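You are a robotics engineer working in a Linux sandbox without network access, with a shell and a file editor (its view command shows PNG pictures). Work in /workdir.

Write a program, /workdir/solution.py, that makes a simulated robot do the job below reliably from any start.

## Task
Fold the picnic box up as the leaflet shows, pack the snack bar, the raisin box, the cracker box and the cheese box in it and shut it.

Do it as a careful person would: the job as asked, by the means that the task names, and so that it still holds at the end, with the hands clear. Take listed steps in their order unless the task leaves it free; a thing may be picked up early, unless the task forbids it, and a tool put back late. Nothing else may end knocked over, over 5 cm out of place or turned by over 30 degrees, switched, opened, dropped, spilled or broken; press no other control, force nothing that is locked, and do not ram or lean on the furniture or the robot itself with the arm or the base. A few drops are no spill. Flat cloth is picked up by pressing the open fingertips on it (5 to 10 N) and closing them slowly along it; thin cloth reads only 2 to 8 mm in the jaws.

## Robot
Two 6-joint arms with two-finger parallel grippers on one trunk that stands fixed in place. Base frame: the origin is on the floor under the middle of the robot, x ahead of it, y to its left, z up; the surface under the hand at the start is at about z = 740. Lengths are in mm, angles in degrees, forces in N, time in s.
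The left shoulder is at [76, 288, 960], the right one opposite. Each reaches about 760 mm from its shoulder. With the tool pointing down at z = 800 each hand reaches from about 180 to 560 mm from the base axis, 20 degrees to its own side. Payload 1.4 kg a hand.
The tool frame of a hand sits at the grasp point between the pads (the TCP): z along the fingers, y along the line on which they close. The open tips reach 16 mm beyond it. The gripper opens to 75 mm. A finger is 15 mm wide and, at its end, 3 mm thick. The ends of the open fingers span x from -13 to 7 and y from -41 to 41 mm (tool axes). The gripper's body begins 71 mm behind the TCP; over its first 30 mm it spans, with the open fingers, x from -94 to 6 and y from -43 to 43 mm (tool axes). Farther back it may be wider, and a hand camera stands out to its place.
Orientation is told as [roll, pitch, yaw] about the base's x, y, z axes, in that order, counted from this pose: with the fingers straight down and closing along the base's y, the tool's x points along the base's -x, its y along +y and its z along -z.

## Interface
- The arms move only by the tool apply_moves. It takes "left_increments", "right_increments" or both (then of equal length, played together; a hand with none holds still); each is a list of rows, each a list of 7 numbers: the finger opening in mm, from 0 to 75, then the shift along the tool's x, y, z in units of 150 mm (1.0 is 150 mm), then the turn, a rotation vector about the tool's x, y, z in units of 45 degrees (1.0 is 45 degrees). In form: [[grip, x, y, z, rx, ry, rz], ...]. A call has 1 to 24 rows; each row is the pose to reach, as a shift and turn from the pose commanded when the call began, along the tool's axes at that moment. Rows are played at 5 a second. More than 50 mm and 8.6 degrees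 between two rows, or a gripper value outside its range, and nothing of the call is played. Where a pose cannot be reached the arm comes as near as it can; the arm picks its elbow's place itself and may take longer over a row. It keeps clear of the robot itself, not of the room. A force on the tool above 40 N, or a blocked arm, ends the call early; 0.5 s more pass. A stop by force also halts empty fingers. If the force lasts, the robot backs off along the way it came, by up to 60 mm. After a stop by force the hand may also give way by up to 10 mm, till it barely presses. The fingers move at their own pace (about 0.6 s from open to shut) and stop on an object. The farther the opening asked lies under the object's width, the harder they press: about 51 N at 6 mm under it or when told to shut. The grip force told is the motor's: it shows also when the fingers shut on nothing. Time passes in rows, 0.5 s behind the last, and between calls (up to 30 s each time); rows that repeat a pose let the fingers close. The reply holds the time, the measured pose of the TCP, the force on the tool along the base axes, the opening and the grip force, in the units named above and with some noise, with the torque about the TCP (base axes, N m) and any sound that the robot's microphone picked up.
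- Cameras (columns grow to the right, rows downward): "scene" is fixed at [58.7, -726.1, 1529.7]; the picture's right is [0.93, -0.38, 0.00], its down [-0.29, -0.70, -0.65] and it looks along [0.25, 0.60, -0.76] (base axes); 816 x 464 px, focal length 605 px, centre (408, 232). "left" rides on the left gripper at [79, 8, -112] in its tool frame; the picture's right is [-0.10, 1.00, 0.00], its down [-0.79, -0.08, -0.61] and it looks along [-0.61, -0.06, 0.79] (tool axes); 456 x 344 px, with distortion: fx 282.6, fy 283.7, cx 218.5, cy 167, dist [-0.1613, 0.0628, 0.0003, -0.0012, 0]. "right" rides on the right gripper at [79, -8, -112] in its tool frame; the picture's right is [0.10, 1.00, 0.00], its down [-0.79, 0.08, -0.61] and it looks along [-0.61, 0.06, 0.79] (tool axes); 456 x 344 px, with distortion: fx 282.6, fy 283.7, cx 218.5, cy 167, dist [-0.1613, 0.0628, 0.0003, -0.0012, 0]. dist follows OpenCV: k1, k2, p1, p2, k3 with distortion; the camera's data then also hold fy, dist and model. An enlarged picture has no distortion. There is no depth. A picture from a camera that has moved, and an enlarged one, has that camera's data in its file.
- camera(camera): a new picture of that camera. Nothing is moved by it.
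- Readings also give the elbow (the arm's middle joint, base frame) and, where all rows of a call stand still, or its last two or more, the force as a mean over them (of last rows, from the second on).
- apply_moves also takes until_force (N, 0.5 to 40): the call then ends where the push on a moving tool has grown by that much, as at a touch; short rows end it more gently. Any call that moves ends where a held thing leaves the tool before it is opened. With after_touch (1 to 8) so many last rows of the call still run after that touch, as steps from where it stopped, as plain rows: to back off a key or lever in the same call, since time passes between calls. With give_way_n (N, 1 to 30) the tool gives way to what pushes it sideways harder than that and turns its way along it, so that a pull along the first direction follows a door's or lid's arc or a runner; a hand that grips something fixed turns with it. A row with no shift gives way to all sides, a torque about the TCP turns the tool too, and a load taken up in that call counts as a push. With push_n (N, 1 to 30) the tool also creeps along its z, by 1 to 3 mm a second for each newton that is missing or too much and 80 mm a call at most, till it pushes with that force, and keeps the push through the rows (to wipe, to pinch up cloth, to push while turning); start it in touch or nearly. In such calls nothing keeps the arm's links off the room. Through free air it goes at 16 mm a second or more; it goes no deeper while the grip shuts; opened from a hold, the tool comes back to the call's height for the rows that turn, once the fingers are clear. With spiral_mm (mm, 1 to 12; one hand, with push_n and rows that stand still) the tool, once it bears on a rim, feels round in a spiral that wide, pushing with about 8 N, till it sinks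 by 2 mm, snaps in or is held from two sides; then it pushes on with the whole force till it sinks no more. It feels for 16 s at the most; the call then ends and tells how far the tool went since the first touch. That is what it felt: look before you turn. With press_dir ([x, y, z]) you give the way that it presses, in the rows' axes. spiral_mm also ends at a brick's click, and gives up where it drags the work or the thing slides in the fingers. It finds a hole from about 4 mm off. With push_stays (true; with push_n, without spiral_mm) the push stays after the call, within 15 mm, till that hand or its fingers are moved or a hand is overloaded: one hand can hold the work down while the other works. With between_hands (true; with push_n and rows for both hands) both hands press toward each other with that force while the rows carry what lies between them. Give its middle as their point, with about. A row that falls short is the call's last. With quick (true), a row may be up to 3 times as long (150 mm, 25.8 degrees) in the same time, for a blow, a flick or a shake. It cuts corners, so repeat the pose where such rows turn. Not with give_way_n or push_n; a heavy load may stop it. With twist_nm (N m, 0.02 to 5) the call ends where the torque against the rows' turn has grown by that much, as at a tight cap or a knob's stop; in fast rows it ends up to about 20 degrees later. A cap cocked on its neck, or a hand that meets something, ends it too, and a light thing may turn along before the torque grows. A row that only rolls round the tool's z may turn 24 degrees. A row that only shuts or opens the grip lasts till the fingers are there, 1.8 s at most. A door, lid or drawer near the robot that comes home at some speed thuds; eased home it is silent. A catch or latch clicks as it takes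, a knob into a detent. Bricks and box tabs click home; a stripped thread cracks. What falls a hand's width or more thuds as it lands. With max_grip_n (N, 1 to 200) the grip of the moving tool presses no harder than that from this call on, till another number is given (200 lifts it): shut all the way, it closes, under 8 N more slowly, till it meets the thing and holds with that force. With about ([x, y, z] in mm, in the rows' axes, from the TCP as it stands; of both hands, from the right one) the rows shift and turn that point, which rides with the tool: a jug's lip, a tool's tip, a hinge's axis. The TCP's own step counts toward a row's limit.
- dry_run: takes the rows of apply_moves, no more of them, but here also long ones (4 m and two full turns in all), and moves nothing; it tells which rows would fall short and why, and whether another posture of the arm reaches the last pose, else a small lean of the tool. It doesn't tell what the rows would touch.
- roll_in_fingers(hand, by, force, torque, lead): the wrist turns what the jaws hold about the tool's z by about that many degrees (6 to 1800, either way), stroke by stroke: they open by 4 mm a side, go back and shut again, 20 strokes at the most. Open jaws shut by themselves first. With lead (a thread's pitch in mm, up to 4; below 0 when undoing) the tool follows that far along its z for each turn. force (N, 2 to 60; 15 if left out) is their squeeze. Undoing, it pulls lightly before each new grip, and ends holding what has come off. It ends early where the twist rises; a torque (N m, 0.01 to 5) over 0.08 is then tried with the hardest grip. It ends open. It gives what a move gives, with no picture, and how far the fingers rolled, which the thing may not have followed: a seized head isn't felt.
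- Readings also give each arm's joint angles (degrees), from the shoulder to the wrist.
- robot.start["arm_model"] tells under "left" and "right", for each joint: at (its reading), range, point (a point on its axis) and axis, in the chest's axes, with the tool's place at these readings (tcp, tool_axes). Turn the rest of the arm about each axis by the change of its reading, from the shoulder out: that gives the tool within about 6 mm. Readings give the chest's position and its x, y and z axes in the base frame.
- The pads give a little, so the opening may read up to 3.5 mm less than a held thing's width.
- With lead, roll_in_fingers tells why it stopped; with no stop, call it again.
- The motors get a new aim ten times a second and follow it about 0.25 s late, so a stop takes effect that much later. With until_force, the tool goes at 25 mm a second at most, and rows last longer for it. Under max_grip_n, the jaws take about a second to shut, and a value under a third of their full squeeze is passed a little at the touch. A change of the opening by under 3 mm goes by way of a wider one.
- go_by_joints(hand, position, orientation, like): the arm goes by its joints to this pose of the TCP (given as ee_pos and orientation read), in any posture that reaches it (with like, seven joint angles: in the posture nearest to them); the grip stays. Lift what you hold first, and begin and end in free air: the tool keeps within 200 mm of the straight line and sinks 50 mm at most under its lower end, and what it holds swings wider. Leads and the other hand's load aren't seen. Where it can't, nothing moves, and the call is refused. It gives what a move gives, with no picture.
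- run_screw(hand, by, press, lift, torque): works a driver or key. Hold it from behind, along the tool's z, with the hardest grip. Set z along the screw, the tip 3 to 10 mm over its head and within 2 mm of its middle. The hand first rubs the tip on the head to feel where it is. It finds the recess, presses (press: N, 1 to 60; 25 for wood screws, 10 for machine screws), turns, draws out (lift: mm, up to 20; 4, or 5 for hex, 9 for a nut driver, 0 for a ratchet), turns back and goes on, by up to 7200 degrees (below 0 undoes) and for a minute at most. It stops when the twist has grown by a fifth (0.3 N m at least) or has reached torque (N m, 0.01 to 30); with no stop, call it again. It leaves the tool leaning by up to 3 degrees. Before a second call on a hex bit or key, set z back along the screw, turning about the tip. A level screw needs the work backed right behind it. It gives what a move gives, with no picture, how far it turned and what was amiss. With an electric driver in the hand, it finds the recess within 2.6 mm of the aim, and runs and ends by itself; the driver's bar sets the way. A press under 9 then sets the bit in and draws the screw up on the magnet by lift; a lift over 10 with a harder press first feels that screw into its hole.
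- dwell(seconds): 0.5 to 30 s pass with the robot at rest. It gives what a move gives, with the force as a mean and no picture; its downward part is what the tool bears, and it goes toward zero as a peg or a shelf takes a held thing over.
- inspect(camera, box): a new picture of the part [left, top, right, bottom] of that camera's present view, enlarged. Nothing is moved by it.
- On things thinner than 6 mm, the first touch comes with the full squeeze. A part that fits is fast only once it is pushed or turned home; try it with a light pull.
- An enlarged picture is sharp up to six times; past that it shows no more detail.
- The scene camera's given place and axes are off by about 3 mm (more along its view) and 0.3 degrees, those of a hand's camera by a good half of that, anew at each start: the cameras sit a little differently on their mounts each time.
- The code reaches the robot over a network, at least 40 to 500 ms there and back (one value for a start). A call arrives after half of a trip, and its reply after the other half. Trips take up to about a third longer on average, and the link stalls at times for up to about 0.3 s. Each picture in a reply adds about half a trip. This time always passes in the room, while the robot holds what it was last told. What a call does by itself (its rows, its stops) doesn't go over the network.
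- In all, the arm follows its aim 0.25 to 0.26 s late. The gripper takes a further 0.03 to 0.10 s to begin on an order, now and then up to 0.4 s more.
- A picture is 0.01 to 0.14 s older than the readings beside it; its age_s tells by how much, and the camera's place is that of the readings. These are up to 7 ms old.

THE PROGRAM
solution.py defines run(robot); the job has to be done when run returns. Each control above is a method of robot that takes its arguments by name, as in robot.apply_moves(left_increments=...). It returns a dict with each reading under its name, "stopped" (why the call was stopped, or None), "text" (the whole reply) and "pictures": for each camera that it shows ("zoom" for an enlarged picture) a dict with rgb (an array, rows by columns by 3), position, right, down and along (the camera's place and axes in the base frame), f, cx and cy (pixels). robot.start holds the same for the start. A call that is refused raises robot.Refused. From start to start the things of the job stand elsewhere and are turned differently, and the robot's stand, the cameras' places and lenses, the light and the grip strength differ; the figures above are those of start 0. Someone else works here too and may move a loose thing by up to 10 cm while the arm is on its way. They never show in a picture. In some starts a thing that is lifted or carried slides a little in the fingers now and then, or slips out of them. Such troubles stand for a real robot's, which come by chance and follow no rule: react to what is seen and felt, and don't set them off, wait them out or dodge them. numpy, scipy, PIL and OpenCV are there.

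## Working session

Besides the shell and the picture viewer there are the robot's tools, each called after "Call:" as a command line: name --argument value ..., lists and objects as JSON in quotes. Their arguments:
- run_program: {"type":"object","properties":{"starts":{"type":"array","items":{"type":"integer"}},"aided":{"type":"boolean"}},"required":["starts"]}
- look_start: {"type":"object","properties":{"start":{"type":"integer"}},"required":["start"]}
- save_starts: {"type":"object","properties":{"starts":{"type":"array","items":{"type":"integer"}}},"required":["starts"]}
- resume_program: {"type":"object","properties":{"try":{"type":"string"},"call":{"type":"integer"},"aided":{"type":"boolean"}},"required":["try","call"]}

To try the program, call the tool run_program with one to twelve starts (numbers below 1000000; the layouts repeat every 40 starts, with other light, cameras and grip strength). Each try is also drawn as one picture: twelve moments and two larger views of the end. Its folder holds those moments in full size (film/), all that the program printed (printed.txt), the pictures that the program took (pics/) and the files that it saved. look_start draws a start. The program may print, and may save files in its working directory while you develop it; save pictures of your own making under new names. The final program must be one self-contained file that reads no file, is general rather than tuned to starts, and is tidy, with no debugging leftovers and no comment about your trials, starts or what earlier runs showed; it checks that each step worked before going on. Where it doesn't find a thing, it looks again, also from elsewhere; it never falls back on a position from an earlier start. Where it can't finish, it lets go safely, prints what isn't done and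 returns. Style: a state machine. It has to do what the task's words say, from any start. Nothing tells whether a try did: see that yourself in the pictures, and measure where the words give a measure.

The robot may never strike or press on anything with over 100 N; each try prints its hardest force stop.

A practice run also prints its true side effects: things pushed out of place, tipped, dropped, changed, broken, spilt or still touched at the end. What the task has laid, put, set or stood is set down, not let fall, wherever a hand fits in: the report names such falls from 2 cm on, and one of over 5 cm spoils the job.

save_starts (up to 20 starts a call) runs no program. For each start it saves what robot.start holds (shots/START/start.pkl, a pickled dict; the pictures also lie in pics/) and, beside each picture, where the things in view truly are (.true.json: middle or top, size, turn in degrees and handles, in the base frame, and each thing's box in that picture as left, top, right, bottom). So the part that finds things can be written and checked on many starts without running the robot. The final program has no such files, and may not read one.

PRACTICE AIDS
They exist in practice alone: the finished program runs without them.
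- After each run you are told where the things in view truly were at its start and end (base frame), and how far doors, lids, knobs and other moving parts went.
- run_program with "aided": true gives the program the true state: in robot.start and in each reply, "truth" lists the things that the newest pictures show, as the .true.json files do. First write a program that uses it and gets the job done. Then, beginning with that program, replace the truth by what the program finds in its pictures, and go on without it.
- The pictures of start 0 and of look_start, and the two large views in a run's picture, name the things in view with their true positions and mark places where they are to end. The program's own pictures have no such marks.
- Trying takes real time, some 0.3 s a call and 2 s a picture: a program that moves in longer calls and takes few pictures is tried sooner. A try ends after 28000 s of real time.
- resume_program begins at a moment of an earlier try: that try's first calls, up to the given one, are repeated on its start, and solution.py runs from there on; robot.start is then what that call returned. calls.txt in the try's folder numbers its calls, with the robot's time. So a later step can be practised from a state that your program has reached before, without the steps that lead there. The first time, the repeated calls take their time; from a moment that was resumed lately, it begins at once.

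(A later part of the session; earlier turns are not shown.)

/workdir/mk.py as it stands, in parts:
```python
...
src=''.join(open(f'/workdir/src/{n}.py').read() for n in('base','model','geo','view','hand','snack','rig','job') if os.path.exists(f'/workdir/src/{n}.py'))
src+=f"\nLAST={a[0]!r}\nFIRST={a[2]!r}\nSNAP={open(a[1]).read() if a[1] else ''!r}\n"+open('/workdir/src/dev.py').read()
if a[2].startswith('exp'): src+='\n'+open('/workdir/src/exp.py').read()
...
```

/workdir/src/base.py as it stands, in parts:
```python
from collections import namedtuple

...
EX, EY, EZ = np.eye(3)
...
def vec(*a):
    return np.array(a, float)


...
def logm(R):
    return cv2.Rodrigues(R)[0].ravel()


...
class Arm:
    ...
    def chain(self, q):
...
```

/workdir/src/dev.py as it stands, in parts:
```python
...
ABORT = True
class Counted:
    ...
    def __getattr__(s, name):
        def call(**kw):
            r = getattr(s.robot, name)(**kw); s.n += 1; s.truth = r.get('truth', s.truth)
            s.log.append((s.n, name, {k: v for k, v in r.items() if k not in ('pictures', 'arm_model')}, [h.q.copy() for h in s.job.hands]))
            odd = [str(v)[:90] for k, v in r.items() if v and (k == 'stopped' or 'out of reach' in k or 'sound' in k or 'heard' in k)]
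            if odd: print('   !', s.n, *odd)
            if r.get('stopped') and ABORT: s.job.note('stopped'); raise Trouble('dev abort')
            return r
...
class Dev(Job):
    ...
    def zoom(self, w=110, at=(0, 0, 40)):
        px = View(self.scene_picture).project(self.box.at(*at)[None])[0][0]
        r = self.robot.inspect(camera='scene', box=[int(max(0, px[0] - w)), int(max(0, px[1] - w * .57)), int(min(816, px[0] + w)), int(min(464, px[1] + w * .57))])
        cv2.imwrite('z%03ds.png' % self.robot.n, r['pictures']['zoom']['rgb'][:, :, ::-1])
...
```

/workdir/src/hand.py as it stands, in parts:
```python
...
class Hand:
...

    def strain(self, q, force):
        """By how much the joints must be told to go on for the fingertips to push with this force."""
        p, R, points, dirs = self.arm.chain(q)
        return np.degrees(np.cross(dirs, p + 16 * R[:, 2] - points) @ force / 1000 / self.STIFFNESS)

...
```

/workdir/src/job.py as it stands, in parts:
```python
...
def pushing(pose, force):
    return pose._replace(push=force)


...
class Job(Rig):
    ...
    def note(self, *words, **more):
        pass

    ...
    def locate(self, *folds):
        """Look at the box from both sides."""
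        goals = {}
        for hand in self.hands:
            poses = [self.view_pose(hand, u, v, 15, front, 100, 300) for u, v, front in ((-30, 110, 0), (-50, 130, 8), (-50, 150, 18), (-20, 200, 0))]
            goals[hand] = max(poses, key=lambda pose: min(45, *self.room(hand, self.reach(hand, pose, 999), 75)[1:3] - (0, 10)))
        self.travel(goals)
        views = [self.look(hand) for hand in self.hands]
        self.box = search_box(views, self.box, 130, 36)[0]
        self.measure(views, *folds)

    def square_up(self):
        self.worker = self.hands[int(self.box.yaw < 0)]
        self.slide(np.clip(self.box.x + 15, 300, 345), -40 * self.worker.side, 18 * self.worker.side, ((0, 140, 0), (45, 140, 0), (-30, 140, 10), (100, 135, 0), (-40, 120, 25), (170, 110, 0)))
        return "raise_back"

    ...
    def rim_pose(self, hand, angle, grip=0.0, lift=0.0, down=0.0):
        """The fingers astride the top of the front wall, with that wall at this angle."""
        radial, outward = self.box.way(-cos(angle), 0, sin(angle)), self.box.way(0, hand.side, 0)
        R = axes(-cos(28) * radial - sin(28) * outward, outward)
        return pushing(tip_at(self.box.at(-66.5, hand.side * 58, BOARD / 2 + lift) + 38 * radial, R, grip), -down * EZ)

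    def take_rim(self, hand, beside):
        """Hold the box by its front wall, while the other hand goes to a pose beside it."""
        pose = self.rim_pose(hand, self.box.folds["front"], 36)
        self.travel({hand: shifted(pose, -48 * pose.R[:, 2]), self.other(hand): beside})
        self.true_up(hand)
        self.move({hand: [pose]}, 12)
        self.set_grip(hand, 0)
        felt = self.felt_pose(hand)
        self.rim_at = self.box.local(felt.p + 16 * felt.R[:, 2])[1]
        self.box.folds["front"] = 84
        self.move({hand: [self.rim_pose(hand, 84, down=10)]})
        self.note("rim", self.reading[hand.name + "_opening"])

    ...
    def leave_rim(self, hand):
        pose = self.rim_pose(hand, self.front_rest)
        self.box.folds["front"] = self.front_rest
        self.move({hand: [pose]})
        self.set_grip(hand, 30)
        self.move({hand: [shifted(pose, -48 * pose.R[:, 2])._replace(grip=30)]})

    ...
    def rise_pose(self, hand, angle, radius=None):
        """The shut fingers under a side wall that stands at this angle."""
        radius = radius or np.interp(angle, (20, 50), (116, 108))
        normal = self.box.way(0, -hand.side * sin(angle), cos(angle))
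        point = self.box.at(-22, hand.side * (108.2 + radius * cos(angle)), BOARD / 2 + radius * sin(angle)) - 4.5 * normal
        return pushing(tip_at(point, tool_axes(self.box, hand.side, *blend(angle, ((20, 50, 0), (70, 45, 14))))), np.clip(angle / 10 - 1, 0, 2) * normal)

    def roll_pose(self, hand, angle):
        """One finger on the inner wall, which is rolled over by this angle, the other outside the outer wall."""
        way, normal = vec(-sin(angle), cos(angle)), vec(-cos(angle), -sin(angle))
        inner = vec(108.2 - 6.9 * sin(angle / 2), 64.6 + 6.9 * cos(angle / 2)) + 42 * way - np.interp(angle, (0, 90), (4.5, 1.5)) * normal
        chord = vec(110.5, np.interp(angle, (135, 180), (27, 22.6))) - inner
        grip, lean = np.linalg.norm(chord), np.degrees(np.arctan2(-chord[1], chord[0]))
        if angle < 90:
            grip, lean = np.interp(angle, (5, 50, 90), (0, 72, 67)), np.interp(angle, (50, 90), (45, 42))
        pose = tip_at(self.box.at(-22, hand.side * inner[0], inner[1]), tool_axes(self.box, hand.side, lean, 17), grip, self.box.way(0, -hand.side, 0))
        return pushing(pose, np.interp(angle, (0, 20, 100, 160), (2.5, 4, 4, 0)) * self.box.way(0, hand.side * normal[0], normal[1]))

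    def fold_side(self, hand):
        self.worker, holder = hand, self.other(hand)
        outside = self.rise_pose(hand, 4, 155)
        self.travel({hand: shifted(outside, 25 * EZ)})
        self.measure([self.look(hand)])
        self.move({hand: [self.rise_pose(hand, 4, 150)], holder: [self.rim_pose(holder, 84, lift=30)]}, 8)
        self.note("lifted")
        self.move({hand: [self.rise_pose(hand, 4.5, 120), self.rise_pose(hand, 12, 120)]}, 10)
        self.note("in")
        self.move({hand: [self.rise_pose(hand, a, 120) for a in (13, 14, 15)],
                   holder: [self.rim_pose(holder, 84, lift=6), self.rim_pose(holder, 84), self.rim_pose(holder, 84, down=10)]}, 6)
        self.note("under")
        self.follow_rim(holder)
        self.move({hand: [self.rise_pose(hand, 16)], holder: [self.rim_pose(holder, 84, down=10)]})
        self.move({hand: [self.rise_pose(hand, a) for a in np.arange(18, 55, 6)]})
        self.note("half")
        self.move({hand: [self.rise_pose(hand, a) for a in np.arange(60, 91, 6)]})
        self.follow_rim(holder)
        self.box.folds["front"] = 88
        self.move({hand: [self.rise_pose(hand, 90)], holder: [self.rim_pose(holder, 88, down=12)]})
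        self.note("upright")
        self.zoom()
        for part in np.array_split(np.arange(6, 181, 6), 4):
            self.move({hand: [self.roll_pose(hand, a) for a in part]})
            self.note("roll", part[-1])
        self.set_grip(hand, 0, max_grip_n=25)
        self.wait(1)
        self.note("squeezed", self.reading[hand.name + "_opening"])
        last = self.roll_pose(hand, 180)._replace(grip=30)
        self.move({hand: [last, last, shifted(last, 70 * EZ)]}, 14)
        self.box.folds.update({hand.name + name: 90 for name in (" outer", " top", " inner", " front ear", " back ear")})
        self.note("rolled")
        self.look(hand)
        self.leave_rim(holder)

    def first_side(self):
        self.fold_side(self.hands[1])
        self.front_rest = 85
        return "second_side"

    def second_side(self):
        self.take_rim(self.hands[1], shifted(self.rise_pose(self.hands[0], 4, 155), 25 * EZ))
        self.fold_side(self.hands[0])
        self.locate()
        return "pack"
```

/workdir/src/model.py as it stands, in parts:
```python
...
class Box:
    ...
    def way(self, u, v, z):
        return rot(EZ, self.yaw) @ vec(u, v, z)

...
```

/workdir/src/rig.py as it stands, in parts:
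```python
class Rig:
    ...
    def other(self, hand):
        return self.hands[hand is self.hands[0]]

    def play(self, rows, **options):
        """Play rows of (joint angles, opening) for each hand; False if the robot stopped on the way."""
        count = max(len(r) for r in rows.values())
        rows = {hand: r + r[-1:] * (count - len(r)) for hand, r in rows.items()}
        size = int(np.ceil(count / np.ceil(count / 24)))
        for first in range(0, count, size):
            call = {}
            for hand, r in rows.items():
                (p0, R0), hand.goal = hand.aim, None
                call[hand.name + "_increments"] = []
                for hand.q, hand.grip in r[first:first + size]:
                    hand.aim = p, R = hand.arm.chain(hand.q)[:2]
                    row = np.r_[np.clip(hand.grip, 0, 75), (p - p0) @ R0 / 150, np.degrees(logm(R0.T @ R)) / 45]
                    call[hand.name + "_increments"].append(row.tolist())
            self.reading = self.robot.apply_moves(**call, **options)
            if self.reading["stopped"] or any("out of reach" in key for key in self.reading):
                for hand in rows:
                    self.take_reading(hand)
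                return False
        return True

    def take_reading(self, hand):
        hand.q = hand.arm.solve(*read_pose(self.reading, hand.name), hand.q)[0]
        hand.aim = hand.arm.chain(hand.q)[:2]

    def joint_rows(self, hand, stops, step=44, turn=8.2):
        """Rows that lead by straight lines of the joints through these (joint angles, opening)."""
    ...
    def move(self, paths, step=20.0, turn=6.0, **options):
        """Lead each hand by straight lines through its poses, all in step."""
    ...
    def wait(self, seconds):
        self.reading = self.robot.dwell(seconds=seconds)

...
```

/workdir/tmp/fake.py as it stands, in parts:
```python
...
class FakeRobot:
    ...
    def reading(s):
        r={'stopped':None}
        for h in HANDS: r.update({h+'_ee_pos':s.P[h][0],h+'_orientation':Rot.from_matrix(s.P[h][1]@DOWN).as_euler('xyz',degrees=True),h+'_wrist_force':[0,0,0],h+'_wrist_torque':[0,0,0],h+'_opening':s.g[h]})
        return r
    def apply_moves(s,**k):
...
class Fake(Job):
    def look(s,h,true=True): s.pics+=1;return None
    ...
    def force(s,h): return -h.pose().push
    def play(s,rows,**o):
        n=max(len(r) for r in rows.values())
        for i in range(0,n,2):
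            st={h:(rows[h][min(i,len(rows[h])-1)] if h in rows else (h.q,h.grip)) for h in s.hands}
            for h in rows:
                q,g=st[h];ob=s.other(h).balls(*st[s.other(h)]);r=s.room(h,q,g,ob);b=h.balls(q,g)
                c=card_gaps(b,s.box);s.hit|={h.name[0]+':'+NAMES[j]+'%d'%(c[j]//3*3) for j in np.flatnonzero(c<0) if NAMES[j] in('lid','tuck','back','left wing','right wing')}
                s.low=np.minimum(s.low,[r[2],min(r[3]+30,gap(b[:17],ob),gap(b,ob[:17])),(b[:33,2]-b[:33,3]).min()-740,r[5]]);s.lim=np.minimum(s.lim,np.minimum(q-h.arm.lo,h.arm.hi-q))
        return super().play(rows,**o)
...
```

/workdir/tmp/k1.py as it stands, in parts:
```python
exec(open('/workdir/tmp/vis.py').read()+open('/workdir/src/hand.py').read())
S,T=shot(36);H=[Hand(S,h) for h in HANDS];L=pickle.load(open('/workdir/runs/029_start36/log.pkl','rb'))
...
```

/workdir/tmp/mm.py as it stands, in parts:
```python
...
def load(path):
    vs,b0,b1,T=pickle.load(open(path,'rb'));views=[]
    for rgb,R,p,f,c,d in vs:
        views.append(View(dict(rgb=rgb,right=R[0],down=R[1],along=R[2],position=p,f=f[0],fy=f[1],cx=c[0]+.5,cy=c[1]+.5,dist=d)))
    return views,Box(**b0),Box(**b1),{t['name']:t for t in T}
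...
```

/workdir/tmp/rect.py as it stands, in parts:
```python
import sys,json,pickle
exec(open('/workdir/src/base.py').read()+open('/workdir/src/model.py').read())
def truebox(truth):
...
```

Call:
resume_program --try "046_start36" --call 52 --aided true

```text
start 36: the program ran to its end; ended at 392 s after 153 calls; force stops 0; side effects: picnic front is still touched; picnic left side is still touched; picnic left inner is still touched; picture: runs/048_start36/film.png
truly, at the start (base frame, mm): picnic box middle [418.0, 38.0, 741.0], turned -93.0 degrees; snack bar middle [623.0, 368.0, 750.0], turned 67.0 degrees; picnic box inside top [422.0, 38.0, 743.0], turned -93.0 degrees; raisin box middle [390.0, 379.0, 768.0], turned -180.0 degrees; cracker box middle [508.0, -349.0, 768.0], turned -51.0 degrees; cheese box middle [389.0, -328.0, 765.0], turned 152.0 degrees; picnic box left outer wall middle [425.0, 178.0, 741.0], turned to 0.0 degrees (shut 90.0, open 0.0); picnic box left wall top middle [427.0, 212.0, 741.0], turned to 0.0 degrees (shut 90.0, open 0.0); picnic box left front ear middle [328.0, 177.0, 741.0], turned to -0.0 degrees (shut 90.0, open 0.0); picnic box left inner wall middle [429.0, 247.0, 741.0], turned to 0.0 degrees (shut 90.0, open 0.0); picnic box left back ear middle [522.0, 168.0, 741.0], turned to 0.0 degrees (shut 90.0, open 0.0); picnic box front wall middle [321.0, 43.0, 741.0], turned to 0.0 degrees (shut 90.0, open 0.0); picnic box right front ear middle [315.0, -92.0, 741.0], turned to -0.0 degrees (shut 90.0, open 0.0); picnic box back wall middle [516.0, 33.0, 741.0], turned to -0.0 degrees (shut 90.0, open 0.0); picnic box right outer wall middle [411.0, -102.0, 741.0], turned to 0.0 degrees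 (shut 90.0, open 0.0); picnic box right wall top middle [409.0, -137.0, 741.0], turned to 0.0 degrees (shut 90.0, open 0.0)
truly, at the end (base frame, mm): picnic box middle [410.0, -6.0, 741.0], turned -92.0 degrees; picnic box inside top [414.0, -6.0, 743.0], turned -92.0 degrees; raisin box middle [503.0, 467.0, 768.0], turned -165.0 degrees; cracker box middle [393.0, -453.0, 768.0], turned -15.0 degrees; cheese box middle [505.0, -455.0, 765.0], turned 164.0 degrees; picnic box left front ear middle [376.0, 101.0, 773.0], turned to 89.6 degrees (shut 90.0, open 0.0); picnic box left inner wall middle [414.0, 93.0, 776.0], turned to 106.2 degrees (shut 90.0, open 0.0); picnic box left outer wall middle [414.0, 103.0, 773.0], turned to 89.5 degrees (shut 90.0, open 0.0); picnic box left wall top middle [414.0, 100.0, 806.0], turned to 66.4 degrees (shut 90.0, open 0.0); picnic box right front ear middle [368.0, -110.0, 773.0], turned to 88.8 degrees (shut 90.0, open 0.0); picnic box front wall middle [342.0, -3.0, 773.0], turned to 87.4 degrees (shut 90.0, open 0.0); picnic box left back ear middle [454.0, 98.0, 775.0], turned to 89.6 degrees (shut 90.0, open 0.0); picnic box right inner wall middle [405.0, -129.0, 817.0], turned to 42.3 degrees (shut 90.0, open 0.0); picnic box right outer wall middle [405.0, -134.0, 766.0], turned to 50.8 degrees (shut 90.0, open 0.0); picnic box right wall top middle [404.0, -153.0, 794.0], turned to 47.7 degrees (shut 90.0, open 0.0); picnic box right back ear middle [446.0, -116.0, 775.0], turned to 83.0 degrees (shut 90.0, open 0.0)
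truly, parts that move: picnic box left outer wall turns from 90 (shut) to 0 (open) degrees: 0 at the start, -3.1 to 90.4 on the way, 89.5 at the end; picnic box left wall top turns from 90 (shut) to 0 (open) degrees: 0 at the start, 0 to 72 on the way, 66.4 at the end; picnic box left front ear turns from 90 (shut) to 0 (open) degrees: -0 at the start, -22.9 to 154.1 on the way, 89.6 at the end; picnic box left inner wall turns from 90 (shut) to 0 (open) degrees: 0 at the start, -0.1 to 106.2 on the way, 106.2 at the end; picnic box left back ear turns from 90 (shut) to 0 (open) degrees: 0 at the start, -20.9 to 132.5 on the way, 89.6 at the end; picnic box front wall turns from 90 (shut) to 0 (open) degrees: 0 at the start, 0 to 126.2 on the way, 87.4 at the end; picnic box right front ear turns from 90 (shut) to 0 (open) degrees: -0 at the start, -0 to 155.7 on the way, 88.8 at the end; picnic box back wall turns from 90 (shut) to 0 (open) degrees: -0 at the start, -0 to 151.6 on the way, 83.2 at the end
-2 -2 RT34 RI13 LFE88 RFE90 RO90 fr88 RBE92 LBE75
178 roll 96 tip [-23, -88, 44] d [-1, -2, -2] a 0 F [0, 0, 2] H 14 | 410 -2 -2 RFE90 RT77 RI18 RO90 LFE88 RBE97 fr88 LBE75
179 roll 138 tip [-23, -94, 31] d [-1, -3, -1] a 0 F [0, 0, 4] H 16 | 410 -2 -2 RFE89 RI54 RO88 RT84 LFE88 RBE89 fr88 LBE75
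180 roll 180 tip [-23, -101, 26] d [-1, 4, 4] a 1 F [-2, -5, 10] H 14 | 410 -2 -2 RFE90 RI78 RO90 RT86 LFE88 RBE90 fr88 LBE75
182 squeezed 19.6 tip [-23, -101, 26] d [-1, 4, 4] a 1 F [-2, -4, 9] H 15 | 410 -2 -2 RFE90 RI79 RO90 RT86 LFE88 RBE90 fr88 LBE75
183 rolled tip [-22, -105, 92] d [0, 0, -1] a 0 F [0, 0, -1] H 14 | 410 -2 -2 RI44 LFE88 RT52 RFE89 fr88 RO59 RBE84 LBE75
== second_side 187 t 361.0
191 rim 2.7 tip [-72, -60, 38] d [-2, -2, -1] a 0 F [-3, -2, 13] H 0 | 408 -2 -2 RFE89 fr84 RI42 RO51 RT48 RBE83 ba84
193 measure 24 est 407.9 -9.1 -2.0 {} sd [1.8, 1.0, 0.4] | 408 -2 -2 RFE89 fr84 RI42 RO51 RT48 RBE83 ba84
194 lifted tip [-22, 260, 8] d [0, 2, 0] a 0 F [0, 0, 2] H -3 | 407 -4 -2 tilt 12 RFE89 fr72 RI42 RO51 RT48 RBE83 ba83
195 in tip [-21, 229, 20] d [1, 2, -2] a 0 F [3, 2, -2] H 0 | 407 -4 -2 tilt 12 LI2 RFE89 fr72 LT2 RI42 RO51 LO5 RT48 RBE83 LFE88
196 under tip [-22, 227, 27] d [0, 2, -1] a 0 F [-1, 0, -1] H 14 | 409 -5 -2 LI5 RFE89 fr84 LT6 RI42 RO51 RT48 LO11 RBE83 LFE88
196 follow [406.5, -10.1, -2.0] tip [-22, 227, 27] d [0, 2, -1] a 0 F [-1, 0, -1] H 14 | 409 -5 -2 LI5 RFE89 fr84 LT6 RI42 RO51 RT48 LO11 RBE83 LFE88
198 half tip [-22, 175, 87] d [0, 0, 1] a 0 F [3, 2, -1] H 14 | 410 -5 -2 LI8 RFE89 LT9 fr83 RI42 LO46 RO51 LFE88 RT48 LBE77
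199 follow [406.6, -10.4, -2.1] tip [-22, 112, 111] d [0, -1, 1] a 0 F [-1, 1, -1] H 13 | 410 -5 -2 LI6 RFE89 LT7 fr83 LFE88 LO83 RI42 RO51 RT48 LBE88
200 upright tip [-23, 112, 111] d [-1, -1, 1] a 0 F [0, 0, -1] H 13 | 410 -5 -2 LI6 RFE89 LT7 fr87 LFE89 RI42 LO84 RO51 RT48 LBE88
202 roll 48 tip [-22, 98, 79] d [0, -2, 2] a 0 F [-1, 1, 4] H 14 | 410 -5 -2 LT29 LI14 RFE89 LFE90 LO90 fr87 LBE92 RI42 RO51 RT48
203 roll 96 tip [-22, 85, 46] d [0, 0, -1] a 0 F [0, 0, 1] H 14 | 410 -5 -2 LFE90 LT72 LI21 LO90 RFE89 fr87 LBE97 RI42 RO51 RT48
204 roll 138 tip [-21, 91, 33] d [1, 0, 1] a 0 F [-3, 2, 2] H 14 | 410 -6 -2 LFE89 LI72 LO88 LT67 RFE89 fr87 LBE90 RI42 RO51 RT48
   ! 205 stopped in row 7 (left hand): the held thing left the tool; the commanded pose is now the 
205 stopped tip [-22, 90, 31] d [0, -16, 8] a 15 F [-3, 2, 2] H 14 | 410 -6 -2 LFE90 LI106 LO90 LT66 RFE89 fr87 LBE90 RI42 RO51 RT48
TROUBLE dev abort
```

```bash
cd /workdir && head -76 runs/048_start36/printed.txt | cut -c1-150 | grep -vE " (ear|astride|pinched|touch|pry in|creased tip \[-?[45][0-9], -?7)" 
```

```text
== crease_back 52 t 75.7
57 twist 62.0 2.1 [-0.41, 0.28, 0.14] tip [67, -135, 44] d [0, 3, 0] a 0 F [4, 0, 0] H 25 | 358 45 -15 RBE30 ba62
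61 twist 148.0 2.1 [0.45, 0.62, 0.13] tip [43, -127, 49] d [-4, 8, 7] a 3 F [0, 0, 7] H 0 | 404 84 -19 tilt 3 RBE-34 ba142 fr3
63 thumb tip [42, -133, 43] d [-5, 3, 1] a 2 F [0, 1, 0] H 10 | 401 80 -20 RBE-36 ba145
65 creased tip [38, -131, 41] d [-3, 3, 1] a 3 F [-3, 0, 9] H 18 | 402 80 -20 RBE-39 ba152
68 twist 90.0 2.1 [-0.23, 0.05, -0.01] tip [77, -145, 44] d [1, -2, -1] a 0 F [0, 0, 0] H 0 | 432 3 -17 tilt 4 RBE-9 ba87
70 left tip [85, -182, 95] d [0, 0, -2] a 0 F [-1, 0, -1] H 0 | 431 2 -17 RBE-9 ba86
73 measure 257 est 428.8 -3.1 -17.1 {'RBE': -9, 'ba': 86} sd [0.4, 0.3, 0.1, 0.2, 0.3] | 431 2 -17 RBE-9
== raise_front 73 t 125.0
snacks {'snac': (623, 368, 67), 'rais': (390, 379, -180), 'crac': (508, -349, -51), 'chee': (389, -328, 152)}
75 park cheese box 18.6 (0, 20, np.float64(0.0)) [500.0, -460.0, 165.0] tip [-246, 409, 143] d [2, 2, -1] a 0 F [1, 1, 0] H 0 | 431 2 -17 RBE-9
78 picked cheese box (0, 20, np.float64(0.0)) 19.6 tip [62, -324, 17] d [0, 0, 0] a 0 F [0, 0, 0] H 0 | 431 2 -17 RBE-9 ba86
81 placed 19.6 tip [208, -416, 17] d [0, -1, 1] a 0 F [2, -2, 4] H 0 | 431 2 -17 RBE-9
83 park raisin box 18.6 (0, 20, np.float64(0.0)) [500.0, 460.0, 195.0] tip [207, -415, 71] d [0, 1, -2] a 0 F [0, -1, -2] H 0 | 431 2 -17 RBE-9
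86 picked raisin box (0, 20, np.float64(0.0)) 18.6 tip [-146, 356, 22] d [-1, 1, -1] a 0 F [0, 0, 0] H 0 | 431 2 -17 RBE-9 LBE-21
89 placed 18.6 tip [-63, 467, 22] d [1, 0, 0] a 0 F [-3, -1, 2] H 0 | 431 2 -17 RBE-9 LBE-21
91 park cracker box 18.5 (180, 20, np.float64(0.0)) [385.0, -460.0, -15.0] tip [-64, 467, 77] d [-1, 1, -2] a 0 F [-3, -1, -1] H 0 | 431 2 -17 RBE-9 L
94 picked cracker box (180, 20, np.float64(0.0)) 21.5 tip [181, -310, 23] d [-1, 0, -1] a 0 F [0, 0, 1] H 0 | 431 2 -17 RBE-9 ba86
97 placed 21.5 tip [97, -450, 23] d [-1, -1, 1] a 0 F [0, 0, 4] H 0 | 431 2 -17 RBE-9
99 park snack bar 10.7 (160, 35, np.float64(0.0)) [385.0, 460.0, 45.0] tip [97, -449, 78] d [-1, 0, -1] a 0 F [1, 0, -1] H -1 | 431 2 -17 RBE-9 LBE-21
102 picked snack bar (160, 35, np.float64(0.0)) 33.2 tip [80, 419, 6] d [0, 0, 0] a 0 F [2, 0, 0] H 0 | 431 2 -17 LBE-21 RBE-9
105 placed 33.2 tip [-174, 436, 6] d [0, 0, 0] a 0 F [0, 0, 0] H -1 | 431 2 -17 RBE-9
111 measure 48 est 430.0 -4.0 -17.1 {} sd [1.0, 0.4, 0.3] | 432 3 -17 RBE-9 ba86
115 pry top tip [-91, 94, 48] d [0, -17, -3] a 4 F [1, 2, 0] H 27 | 432 3 -17 LFE67 RBE-9 ba86
117 measure 46 est 430.3 -2.2 -17.0 {'LFE': 32} sd [0.9, 0.6, 0.3, 0.9] | 432 3 -17 LFE32 RBE-9 ba86
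== crease_front 117 t 209.3
123 twist 130.0 2.3 [0.34, -0.28, -0.52] tip [-44, 138, 46] d [6, 1, 4] a 3 F [5, 1, 3] H 26 | 436 4 -18 LFE-23 RBE-9 fr126 ba86
125 twist 76.0 2.1 [0.23, 0.02, 0.09] tip [-76, 141, 43] d [4, 1, 2] a 1 F [1, 1, 1] H 27 | 436 4 -18 LFE-9 RBE-9 ba86 fr76
128 twist 76.0 2.1 [-0.15, -0.03, -0.09] tip [-81, 140, 46] d [-1, 0, 2] a 0 F [1, 1, -3] H 0 | 408 3 -3 LFE-10 fr76 LBE-21 ba84
130 left tip [-90, 177, 97] d [0, 1, -1] a 0 F [0, 0, -3] H 0 | 408 3 -3 LFE-4 LBE-21 fr72 ba84
133 measure 254 est 405.4 -3.1 -3.3 {'ba': 85, 'LFE': -4, 'fr': 71} sd [0.4, 0.3, 0.1, 0.2, 0.2, 0.3] | 408 3 -3 LFE-4 RBE-9
== first_ears 133 t 249.4
137 rim 2.5 tip [-115, 198, 47] d [0, 0, -1] a 0 F [1, 0, 1] H 7 | 407 4 -4 fr84 LFE-4 ba84 RBE-9
== second_ears 151 t 290.8
155 rim 2.5 tip [-116, -198, 46] d [-1, 0, -1] a 0 F [1, 0, 0] H 12 | 406 -2 -3 LFE88 fr83 LBE75 ba85
== first_side 166 t 328.4
168 measure 33 est 407.6 -7.0 -2.7 {} sd [1.5, 1.2, 0.3] | 407 -2 -3 LFE88 fr84 LBE75 ba80
169 lifted tip [-21, -258, 8] d [1, 0, 0] a 0 F [-3, 1, 2] H 0 | 407 -4 -2 tilt 12 LFE88 fr72 LBE75 RFE89
170 in tip [-19, -227, 19] d [3, -1, -3] a 1 F [0, -1, -1] H 0 | 407 2 -2 tilt 10 RI3 LFE88 RT3 fr74 RO6 LBE75 RFE89 RBE83
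171 under tip [-20, -226, 25] d [2, -1, -3] a 0 F [1, -2, -1] H 16 | 410 -2 -2 RI6 LFE88 RT7 fr84 RO11 LBE75 RFE89 RBE83
171 follow [407.1, -4.5, -2.3] tip [-20, -226, 25] d [2, -1, -3] a 0 F [1, -2, -1] H 16 | 410 -2 -2 RI6 LFE88 RT7 fr84 RO11 LBE75 RFE89 RBE83
173 half tip [-21, -172, 87] d [1, 3, 1] a 0 F [1, -2, -1] H 14 | 410 -2 -2 RI7 LFE88 RT8 fr84 RO51 RFE89 RBE83 LBE75
174 follow [407.1, -4.4, -2.3] tip [-23, -112, 109] d [-1, 1, 0] a 0 F [3, -1, 0] H 12 | 410 -2 -2 RI6 LFE88 RT7 fr84 RFE89 RO86 RBE89 LBE75
175 upright tip [-23, -112, 109] d [-1, 1, -1] a 0 F [0, 0, 0] H 16 | 410 -2 -2 RI6 LFE88 RT6 fr88 RFE89 RO86 RBE89 LBE75
177 roll 48 tip [-23, -98, 79] d [-1, 3, 2] a 1 F [0, -1, 4] H 15 | 410 -2 -2 RT34 RI13 LFE88 RFE90 RO90 fr88 RBE92 LBE75
178 roll 96 tip [-23, -88, 44] d [-1, -2, -2] a 0 F [0, 0, 2] H 14 | 410 -2 -2 RFE90 RT77 RI18 RO90 LFE88 RBE97 fr88 LBE75
179 roll 138 tip [-23, -94, 31] d [-1, -3, -1] a 0 F [0, 0, 4] H 16 | 410 -2 -2 RFE89 RI54 RO88 RT84 LFE88 RBE89 fr88 LBE75
180 roll 180 tip [-23, -101, 26] d [-1, 4, 4] a 1 F [-2, -5, 10] H 14 | 410 -2 -2 RFE90 RI78 RO90 RT86 LFE88 RBE90 fr88 LBE75
182 squeezed 19.6 tip [-23, -101, 26] d [-1, 4, 4] a 1 F [-2, -4, 9] H 15 | 410 -2 -2 RFE90 RI79 RO90 RT86 LFE88 RBE90 fr88 LBE75
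183 rolled tip [-22, -105, 92] d [0, 0, -1] a 0 F [0, 0, -1] H 14 | 410 -2 -2 RI44 LFE88 RT52 RFE89 fr88 RO59 RBE84 LBE75
== second_side 187 t 361.0
191 rim 2.7 tip [-72, -60, 38] d [-2, -2, -1] a 0 F [-3, -2, 13] H 0 | 408 -2 -2 RFE89 fr84 RI42 RO51 RT48 RBE83 ba84
193 measure 24 est 407.9 -9.1 -2.0 {} sd [1.8, 1.0, 0.4] | 408 -2 -2 RFE89 fr84 RI42 RO51 RT48 RBE83 ba84
194 lifted tip [-22, 260, 8] d [0, 2, 0] a 0 F [0, 0, 2] H -3 | 407 -4 -2 tilt 12 RFE89 fr72 RI42 RO51 RT48 RBE83 ba83
```

View /workdir/runs/048_start36/film.png

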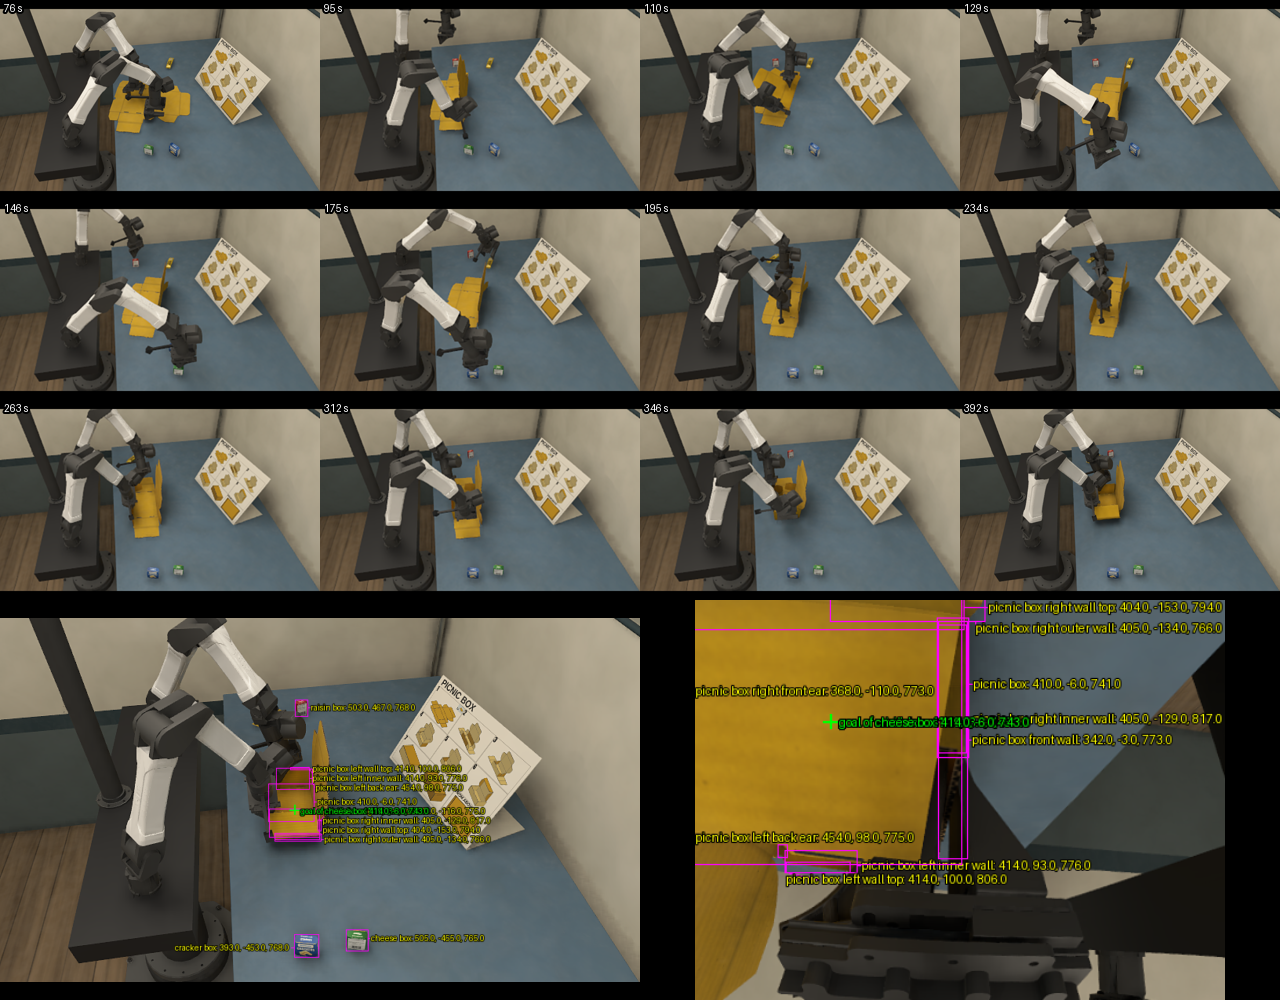

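```bash
cd /workdir && python3 - <<'EOF'
s=open('/workdir/src/job.py').read()
s=s.replace("+ 42 * way - np.interp(angle, (0, 90), (4.5, 1.5)) * normal","+ np.interp(angle, (90, 180), (48, 35)) * way - np.interp(angle, (0, 90), (4.5, 1.5)) * normal")
s=s.replace("chord = vec(110.5, np.interp(angle, (135, 180), (27, 22.6))) - inner","chord = vec(110.5, np.interp(angle, (90, 135, 180), (30, 27, 29.6))) - inner")
s=s.replace("grip, lean = np.interp(angle, (5, 50, 90), (0, 72, 67)), np.interp(angle, (50, 90), (45, 42))","grip, lean = np.interp(angle, (5, 50, 90), (0, 72, 70)), np.interp(angle, (50, 90), (45, 36))")
a=s.index('''        self.zoom()
        for part in np.array_split(np.arange(6, 181, 6), 4):''');b=s.index('''        last = self.roll_pose(hand, 180)''')
s=s[:a]+'''        return "roll_side"

    def roll_side(self):
        hand, holder = self.worker, self.other(self.worker)
        for part in np.array_split(np.arange(6, 145, 6), 3):
            self.move({hand: [self.roll_pose(hand, a) for a in part]})
            self.note("roll", part[-1])
        self.move({hand: [pushing(self.roll_pose(hand, a), 3 * EZ)._replace(grip=0) for a in range(150, 181, 6)]}, max_grip_n=40)
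        self.note("squeezed", self.reading[hand.name + "_opening"])
        self.wait(1)
        self.note("squeezed", self.reading[hand.name + "_opening"])
        self.move({hand: [pushing(self.roll_pose(hand, 180), -20 * EZ)._replace(grip=0)]}, max_grip_n=200)
        self.note("seated", self.reading[hand.name + "_opening"])
'''+s[b:]
s=s.replace('''        self.look(hand)
        self.leave_rim(holder)
''','''        self.look(hand)
        self.front_rest = 88
        self.leave_rim(holder)
        if hand.side < 0:
            return "second_side"
        self.locate()
        return "pack"
''')
s=s.replace('''        self.fold_side(self.hands[1])
        self.front_rest = 85
        return "second_side"''','''        return self.fold_side(self.hands[1])''')
s=s.replace('''        self.fold_side(self.hands[0])
        self.locate()
        return "pack"''','''        return self.fold_side(self.hands[0])''')
s=s.replace('''self.rim_pose(holder, 84, lift=30)]}, 8)''','''self.rim_pose(holder, angle, lift=lift)]}, 8)''')
s=s.replace('''        outside = self.rise_pose(hand, 4, 155)
''','''        angle, lift = (84, 30) if hand.side < 0 else (88, 24)
        outside = self.rise_pose(hand, 4, 155)
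''')
s=s.replace("[self.rim_pose(holder, 84, lift=6), self.rim_pose(holder, 84), self.rim_pose(holder, 84, down=10)]","[self.rim_pose(holder, angle, lift=6), self.rim_pose(holder, angle), self.rim_pose(holder, angle, down=10)]")
s=s.replace("holder: [self.rim_pose(holder, 84, down=10)]})","holder: [self.rim_pose(holder, angle, down=10)]})")
s=s.replace('''        self.box.folds["front"] = 84
        self.move({hand: [self.rim_pose(hand, 84, down=10)]})''','''        self.box.folds["front"] = max(84, self.box.folds["front"])
        self.move({hand: [self.rim_pose(hand, self.box.folds["front"], down=10)]})''')
open('/workdir/src/job.py','w').write(s)
s=open('/workdir/src/rig.py').read()
a=s.index('    def play(');b=s.index('    def take_reading')
s=s[:a]+'''    def play(self, rows, **options):
        """Play rows of (joint angles, opening) for each hand; False if the robot stopped on the way.

        Card that slips from between the fingers is no reason to stop."""
        for _ in range(40):
            count = max(len(r) for r in rows.values())
            size = int(np.ceil(count / np.ceil(count / 24)))
            rows = {hand: r + r[-1:] * (count - len(r)) for hand, r in rows.items()}
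            self.reading = self.robot.apply_moves(**{hand.name + "_increments": hand.increments(r[:size]) for hand, r in rows.items()}, **options)
            stopped = self.reading["stopped"] or ""
            if stopped or any("out of reach" in key for key in self.reading):
                for hand in rows:
                    self.take_reading(hand)
                row = re.search(r"row (\\d+).*left the tool", stopped)
                if not row or any(len(hand.load) for hand in rows):
                    return False
                row = min(int(row[1]), size) - 1
                rows = {hand: self.joint_rows(hand, [(hand.q, r[row][1]), r[row]]) + r[row + 1:] for hand, r in rows.items()}
            elif size == count:
                return True
            else:
                rows = {hand: r[size:] for hand, r in rows.items()}
        return False

'''+s[b:]
open('/workdir/src/rig.py','w').write(s)
s=open('/workdir/src/hand.py').read()
s=s.replace('''    def strain(self''','''    def increments(self, rows):
        """The robot's rows for these rows of (joint angles, opening), whose last becomes the hand's aim."""
        (p0, R0), self.goal, out = self.aim, None, []
        for self.q, self.grip in rows:
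            self.aim = p, R = self.arm.chain(self.q)[:2]
            out.append(np.r_[np.clip(self.grip, 0, 75), (p - p0) @ R0 / 150, np.degrees(logm(R0.T @ R)) / 45].tolist())
        return out

    def strain(self''')
open('/workdir/src/hand.py','w').write(s)
s=open('/workdir/src/base.py').read()
s=s.replace("from collections","import re\nfrom collections");open('/workdir/src/base.py','w').write(s)
s=open('/workdir/src/dev.py').read()
s=s.replace("if r.get('stopped') and ABORT:","if r.get('stopped') and ABORT and 'left the tool' not in r['stopped']:")
open('/workdir/src/dev.py','w').write(s)
EOF
python3 - <<'EOF'
import pickle
L=pickle.load(open('/workdir/runs/048_start36/log.pkl','rb'))
print(L[-1][2]['stopped']);print(L[-1][2]['text'][:1500])
EOF
python3 tmp/fake.py "[36]" clear_table | tail -5; python3 mk.py done runs/048_start36/snap_first_side_166.txt
```

```text
stopped in row 7 (left hand): the held thing left the tool; the commanded pose is now the measured one
time_s: 391.7
left_ee_pos: [387.1, 103.5, 779.9]
left_orientation: [1.8, -15.6, -5.7]
left_wrist_force: [0.8, 0.3, 0.4]
left_wrist_torque: [0.0, -0.01, 0.0]
left_opening: 14.4
left_finger_force: 1.9
left_joint angles: [31.9, 33.6, 0.0, 108.3, 24.7, 98.4, 25.5]
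left_elbow: [201.0, 212.0, 1179.9]
right_ee_pos: [335.2, -62.8, 797.3]
right_orientation: [-3.8, -32.1, 91.8]
right_wrist_force: [-1.5, -1.7, 5.0]
right_wrist_torque: [0.06, -0.06, -0.01]
right_opening: 2.7
right_finger_force: 29.6
right_joint angles: [35.0, 21.3, 0.0, 126.8, 9.7, 66.0, -50.9]
right_elbow: [154.9, -233.9, 1205.9]
left joints allow a turn about the tool's z of: [150.0, -90.0]
chest position: [-0.1, 0.0, 960.1]
chest axes: [[1.0, 0.0, 0.0001], [0.0, 1.0, 0.0], [-0.0001, 0.0, 1.0]]
stopped in row 7 (left hand): the held thing left the tool; the commanded pose is now the measured one
  first_side     t  16 cpu  1 stand/arm/table/leaf [116 156  30 500] lim [131  63  43  34  36  27] miss 0.0 
  roll_side      t  19 cpu  0 stand/arm/table/leaf [ 79  76  91 500] lim [135  84  44  52  47  60] miss 0.0 
  second_side    t  20 cpu  1 stand/arm/table/leaf [100 148  30 500] lim [126  65  43  33  36  55] miss 0.0 
  roll_side      t  19 cpu  0 stand/arm/table/leaf [ 60  74  91 500] lim [132  89  39  54  45  64] miss 0.0 
  pack           t  80 cpu  7 stand/arm/table/leaf [ 55 120  47 500] lim [100  70  27   0  57  49] miss 0.0 
```

Call:
resume_program --try "048_start36" --call 166 --aided true

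```text
start 36: the program ran to its end; ended at 492 s after 85 calls; force stops 0; side effects: none; picture: runs/049_start36/film.png
truly, at the start (base frame, mm): picnic box middle [418.0, 38.0, 741.0], turned -93.0 degrees; snack bar middle [623.0, 368.0, 750.0], turned 67.0 degrees; picnic box inside top [422.0, 38.0, 743.0], turned -93.0 degrees; raisin box middle [390.0, 379.0, 768.0], turned -180.0 degrees; cracker box middle [508.0, -349.0, 768.0], turned -51.0 degrees; cheese box middle [389.0, -328.0, 765.0], turned 152.0 degrees; picnic box left outer wall middle [425.0, 178.0, 741.0], turned to 0.0 degrees (shut 90.0, open 0.0); picnic box left wall top middle [427.0, 212.0, 741.0], turned to 0.0 degrees (shut 90.0, open 0.0); picnic box left front ear middle [328.0, 177.0, 741.0], turned to -0.0 degrees (shut 90.0, open 0.0); picnic box left inner wall middle [429.0, 247.0, 741.0], turned to 0.0 degrees (shut 90.0, open 0.0); picnic box left back ear middle [522.0, 168.0, 741.0], turned to 0.0 degrees (shut 90.0, open 0.0); picnic box front wall middle [321.0, 43.0, 741.0], turned to 0.0 degrees (shut 90.0, open 0.0); picnic box right front ear middle [315.0, -92.0, 741.0], turned to -0.0 degrees (shut 90.0, open 0.0); picnic box back wall middle [516.0, 33.0, 741.0], turned to -0.0 degrees (shut 90.0, open 0.0); picnic box right outer wall middle [411.0, -102.0, 741.0], turned to 0.0 degrees (shut 90.0, open 0.0); picnic box right wall top middle [409.0, -137.0, 741.0], turned to 0.0 degrees (shut 90.0, open 0.0)
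truly, at the end (base frame, mm): picnic box middle [416.0, -9.0, 741.0], turned -89.0 degrees; snack bar middle [380.0, 7.0, 753.0], turned -95.0 degrees; raisin box middle [433.0, 49.0, 771.0], turned 175.0 degrees; cracker box middle [430.0, -6.0, 771.0], turned -6.0 degrees; cheese box middle [424.0, -58.0, 768.0], turned 174.0 degrees; picnic box lid middle [499.0, -9.0, 868.0], turned to 0.2 degrees (shut 90.0, open 0.0); picnic box left lid wing middle [498.0, 112.0, 870.0], turned to 0.0 degrees (shut 90.0, open 0.0); picnic box left inner wall middle [415.0, 124.0, 808.0], turned to 65.1 degrees (shut 90.0, open 0.0); picnic box tuck flap middle [510.0, -9.0, 961.0], turned to -0.0 degrees (shut 90.0, open 0.0); picnic box left back ear middle [456.0, 102.0, 775.0], turned to 78.1 degrees (shut 90.0, open 0.0); picnic box left front ear middle [368.0, 96.0, 779.0], turned to 87.8 degrees (shut 90.0, open 0.0); picnic box left wall top middle [415.0, 147.0, 786.0], turned to 36.0 degrees (shut 90.0, open 0.0); picnic box back wall middle [487.0, -9.0, 773.0], turned to 82.7 degrees (shut 90.0, open 0.0); picnic box left outer wall middle [415.0, 123.0, 762.0], turned to 40.9 degrees (shut 90.0, open 0.0); picnic box front wall middle [340.0, -10.0, 771.0], turned to 72.4 degrees (shut 90.0, open 0.0); picnic box right lid wing middle [500.0, -129.0, 870.0], turned to 0.0 degrees (shut 90.0, open 0.0)
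truly, parts that move: picnic box left outer wall turns from 90 (shut) to 0 (open) degrees: 0 at the start, -3.1 to 90.4 on the way, 40.9 at the end; picnic box left wall top turns from 90 (shut) to 0 (open) degrees: 0 at the start, 0 to 72.4 on the way, 36 at the end; picnic box left front ear turns from 90 (shut) to 0 (open) degrees: -0 at the start, -22.9 to 154.1 on the way, 87.8 at the end; picnic box left inner wall turns from 90 (shut) to 0 (open) degrees: 0 at the start, 0 to 114.8 on the way, 65.1 at the end; picnic box left back ear turns from 90 (shut) to 0 (open) degrees: 0 at the start, 0 to 93.7 on the way, 78.1 at the end; picnic box front wall turns from 90 (shut) to 0 (open) degrees: 0 at the start, 0 to 126.2 on the way, 72.4 at the end; picnic box right front ear turns from 90 (shut) to 0 (open) degrees: -0 at the start, -0 to 155.7 on the way, 88.7 at the end; picnic box back wall turns from 90 (shut) to 0 (open) degrees: -0 at the start, -0 to 151.6 on the way, 82.7 at the end
1 RT45 RBE83
204 squeezed 8.6 tip [-21, 102, 32] d [1, -3, 2] a 1 F [0, -2, 0] H 14 | 413 -7 -1 LFE90 LI115 LO90 LT65 RFE89 fr88 LBE90 RI64 RO51 RT45 RBE83
205 seated 8.6 tip [-25, 104, 27] d [-3, -1, -3] a 0 F [0, -1, 26] H 15 | 413 -7 -1 LFE90 LI115 LO90 LT65 RFE89 fr88 LBE90 RI64 RO51 RT45 RBE83
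206 rolled tip [-24, 105, 99] d [-2, 0, -1] a 0 F [0, 0, -2] H 15 | 413 -7 -1 LI65 RFE89 fr88 LT36 LFE88 RI64 LO50 RO51 LBE82 RT45
213 measure 44 est 404.4 -7.4 -5.5 {} sd [0.6, 0.8, 0.2] | 416 -9 1 RI63 LI65 LT36 RT44 RFE89 LFE88 RO45 LO50 RBE83
== pack 213 t 402.4
snacks {'chee': (505, -455, 164), 'rais': (503, 467, -165), 'crac': (393, -453, -15), 'snac': (381, 461, 45)}
215 pack snack bar 17.6 (180, 8, np.float64(0.0)) tip [-135, 455, 143] d [2, -1, -1] a 0 F [-4, -1, -1] H -1 | 416 -9 1 RT44 RI63 LT36 RO45 RFE89 LI65 LO50 RBE83 LFE88
219 picked snack bar (180, 8, np.float64(0.0)) 33.2 tip [-67, 467, 3] d [-1, 0, 0] a 0 F [0, 1, 0] H 0 | 416 -9 1 RT44 LT36 LO50 RI63 RO45 LI65 RFE89 LFE88 LBE81
222 placed 33.2 tip [-27, -4, 7] d [0, -1, 2] a 0 F [0, 0, 3] H 0 | 416 -9 1 fr72 LFE88 ba83 RFE89 LO50 LBE81 LI65 RBE83 LT36 RO45
224 pack cracker box 16.7 (180, 40, np.float64(7.8)) tip [-27, -2, 114] d [0, 1, -2] a 0 F [0, 0, 0] H 0 | 416 -9 1 fr72 LI65 LFE88 ba83 RFE89 LBE81 RI63 LO50 LT36
228 picked cracker box (180, 40, np.float64(7.8)) 21.5 tip [33, -445, 25] d [0, 0, -1] a 0 F [0, 0, 0] H 0 | 416 -9 1 RT44 RO45 RI63 RFE89 RBE83 LT36 LI65 LO50 LFE88
231 placed 21.5 tip [24, 1, 28] d [-1, 1, 0] a 0 F [-2, -2, 3] H 0 | 416 -9 1 ba83 fr72 LBE81 LFE88 RBE83 RFE89 LI65 LO50 RI63
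233 pack cheese box 16.1 (0, 40, np.float64(6.8999999999999995)) tip [24, 1, 136] d [-1, 1, -2] a 0 F [0, 0, 0] H 0 | 416 -9 1 ba83 LI65 fr72 RI63 LFE88 LBE81
237 picked cheese box (0, 40, np.float64(6.8999999999999995)) 19.8 tip [145, -436, 19] d [0, 1, -1] a 0 F [0, 0, 0] H 0 | 416 -9 1 RT44 RO45 RI63 RBE83 RFE89 LT36 LI65 LO50 LFE88
240 placed 19.8 tip [25, -52, 22] d [-1, 0, 0] a 0 F [0, 0, 0] H 0 | 416 -9 1 RBE83 RFE89 RO45 RI63 ba83 fr72 RT44 LFE88
242 pack raisin box 16.8 (0, 40, np.float64(6.3)) tip [26, -51, 132] d [0, 1, -1] a 0 F [0, 0, -3] H 0 | 416 -9 1 RI63 RFE89 RBE83 ba83 RT44 fr72 RO45
246 picked raisin box (0, 40, np.float64(6.3)) 18.6 tip [55, 484, 26] d [0, 1, 1] a 0 F [0, 0, 0] H 0 | 416 -9 1 RT44 LT36 RI63 RO45 LO50 RFE89 LI65 LBE81
249 placed 18.6 tip [28, 51, 30] d [2, -1, 2] a 0 F [0, 0, 3] H 0 | 416 -9 1 LBE80 LI75 LO45 LFE88 ba83 LT40 fr72 RBE83
== done 251 t 491.7
```

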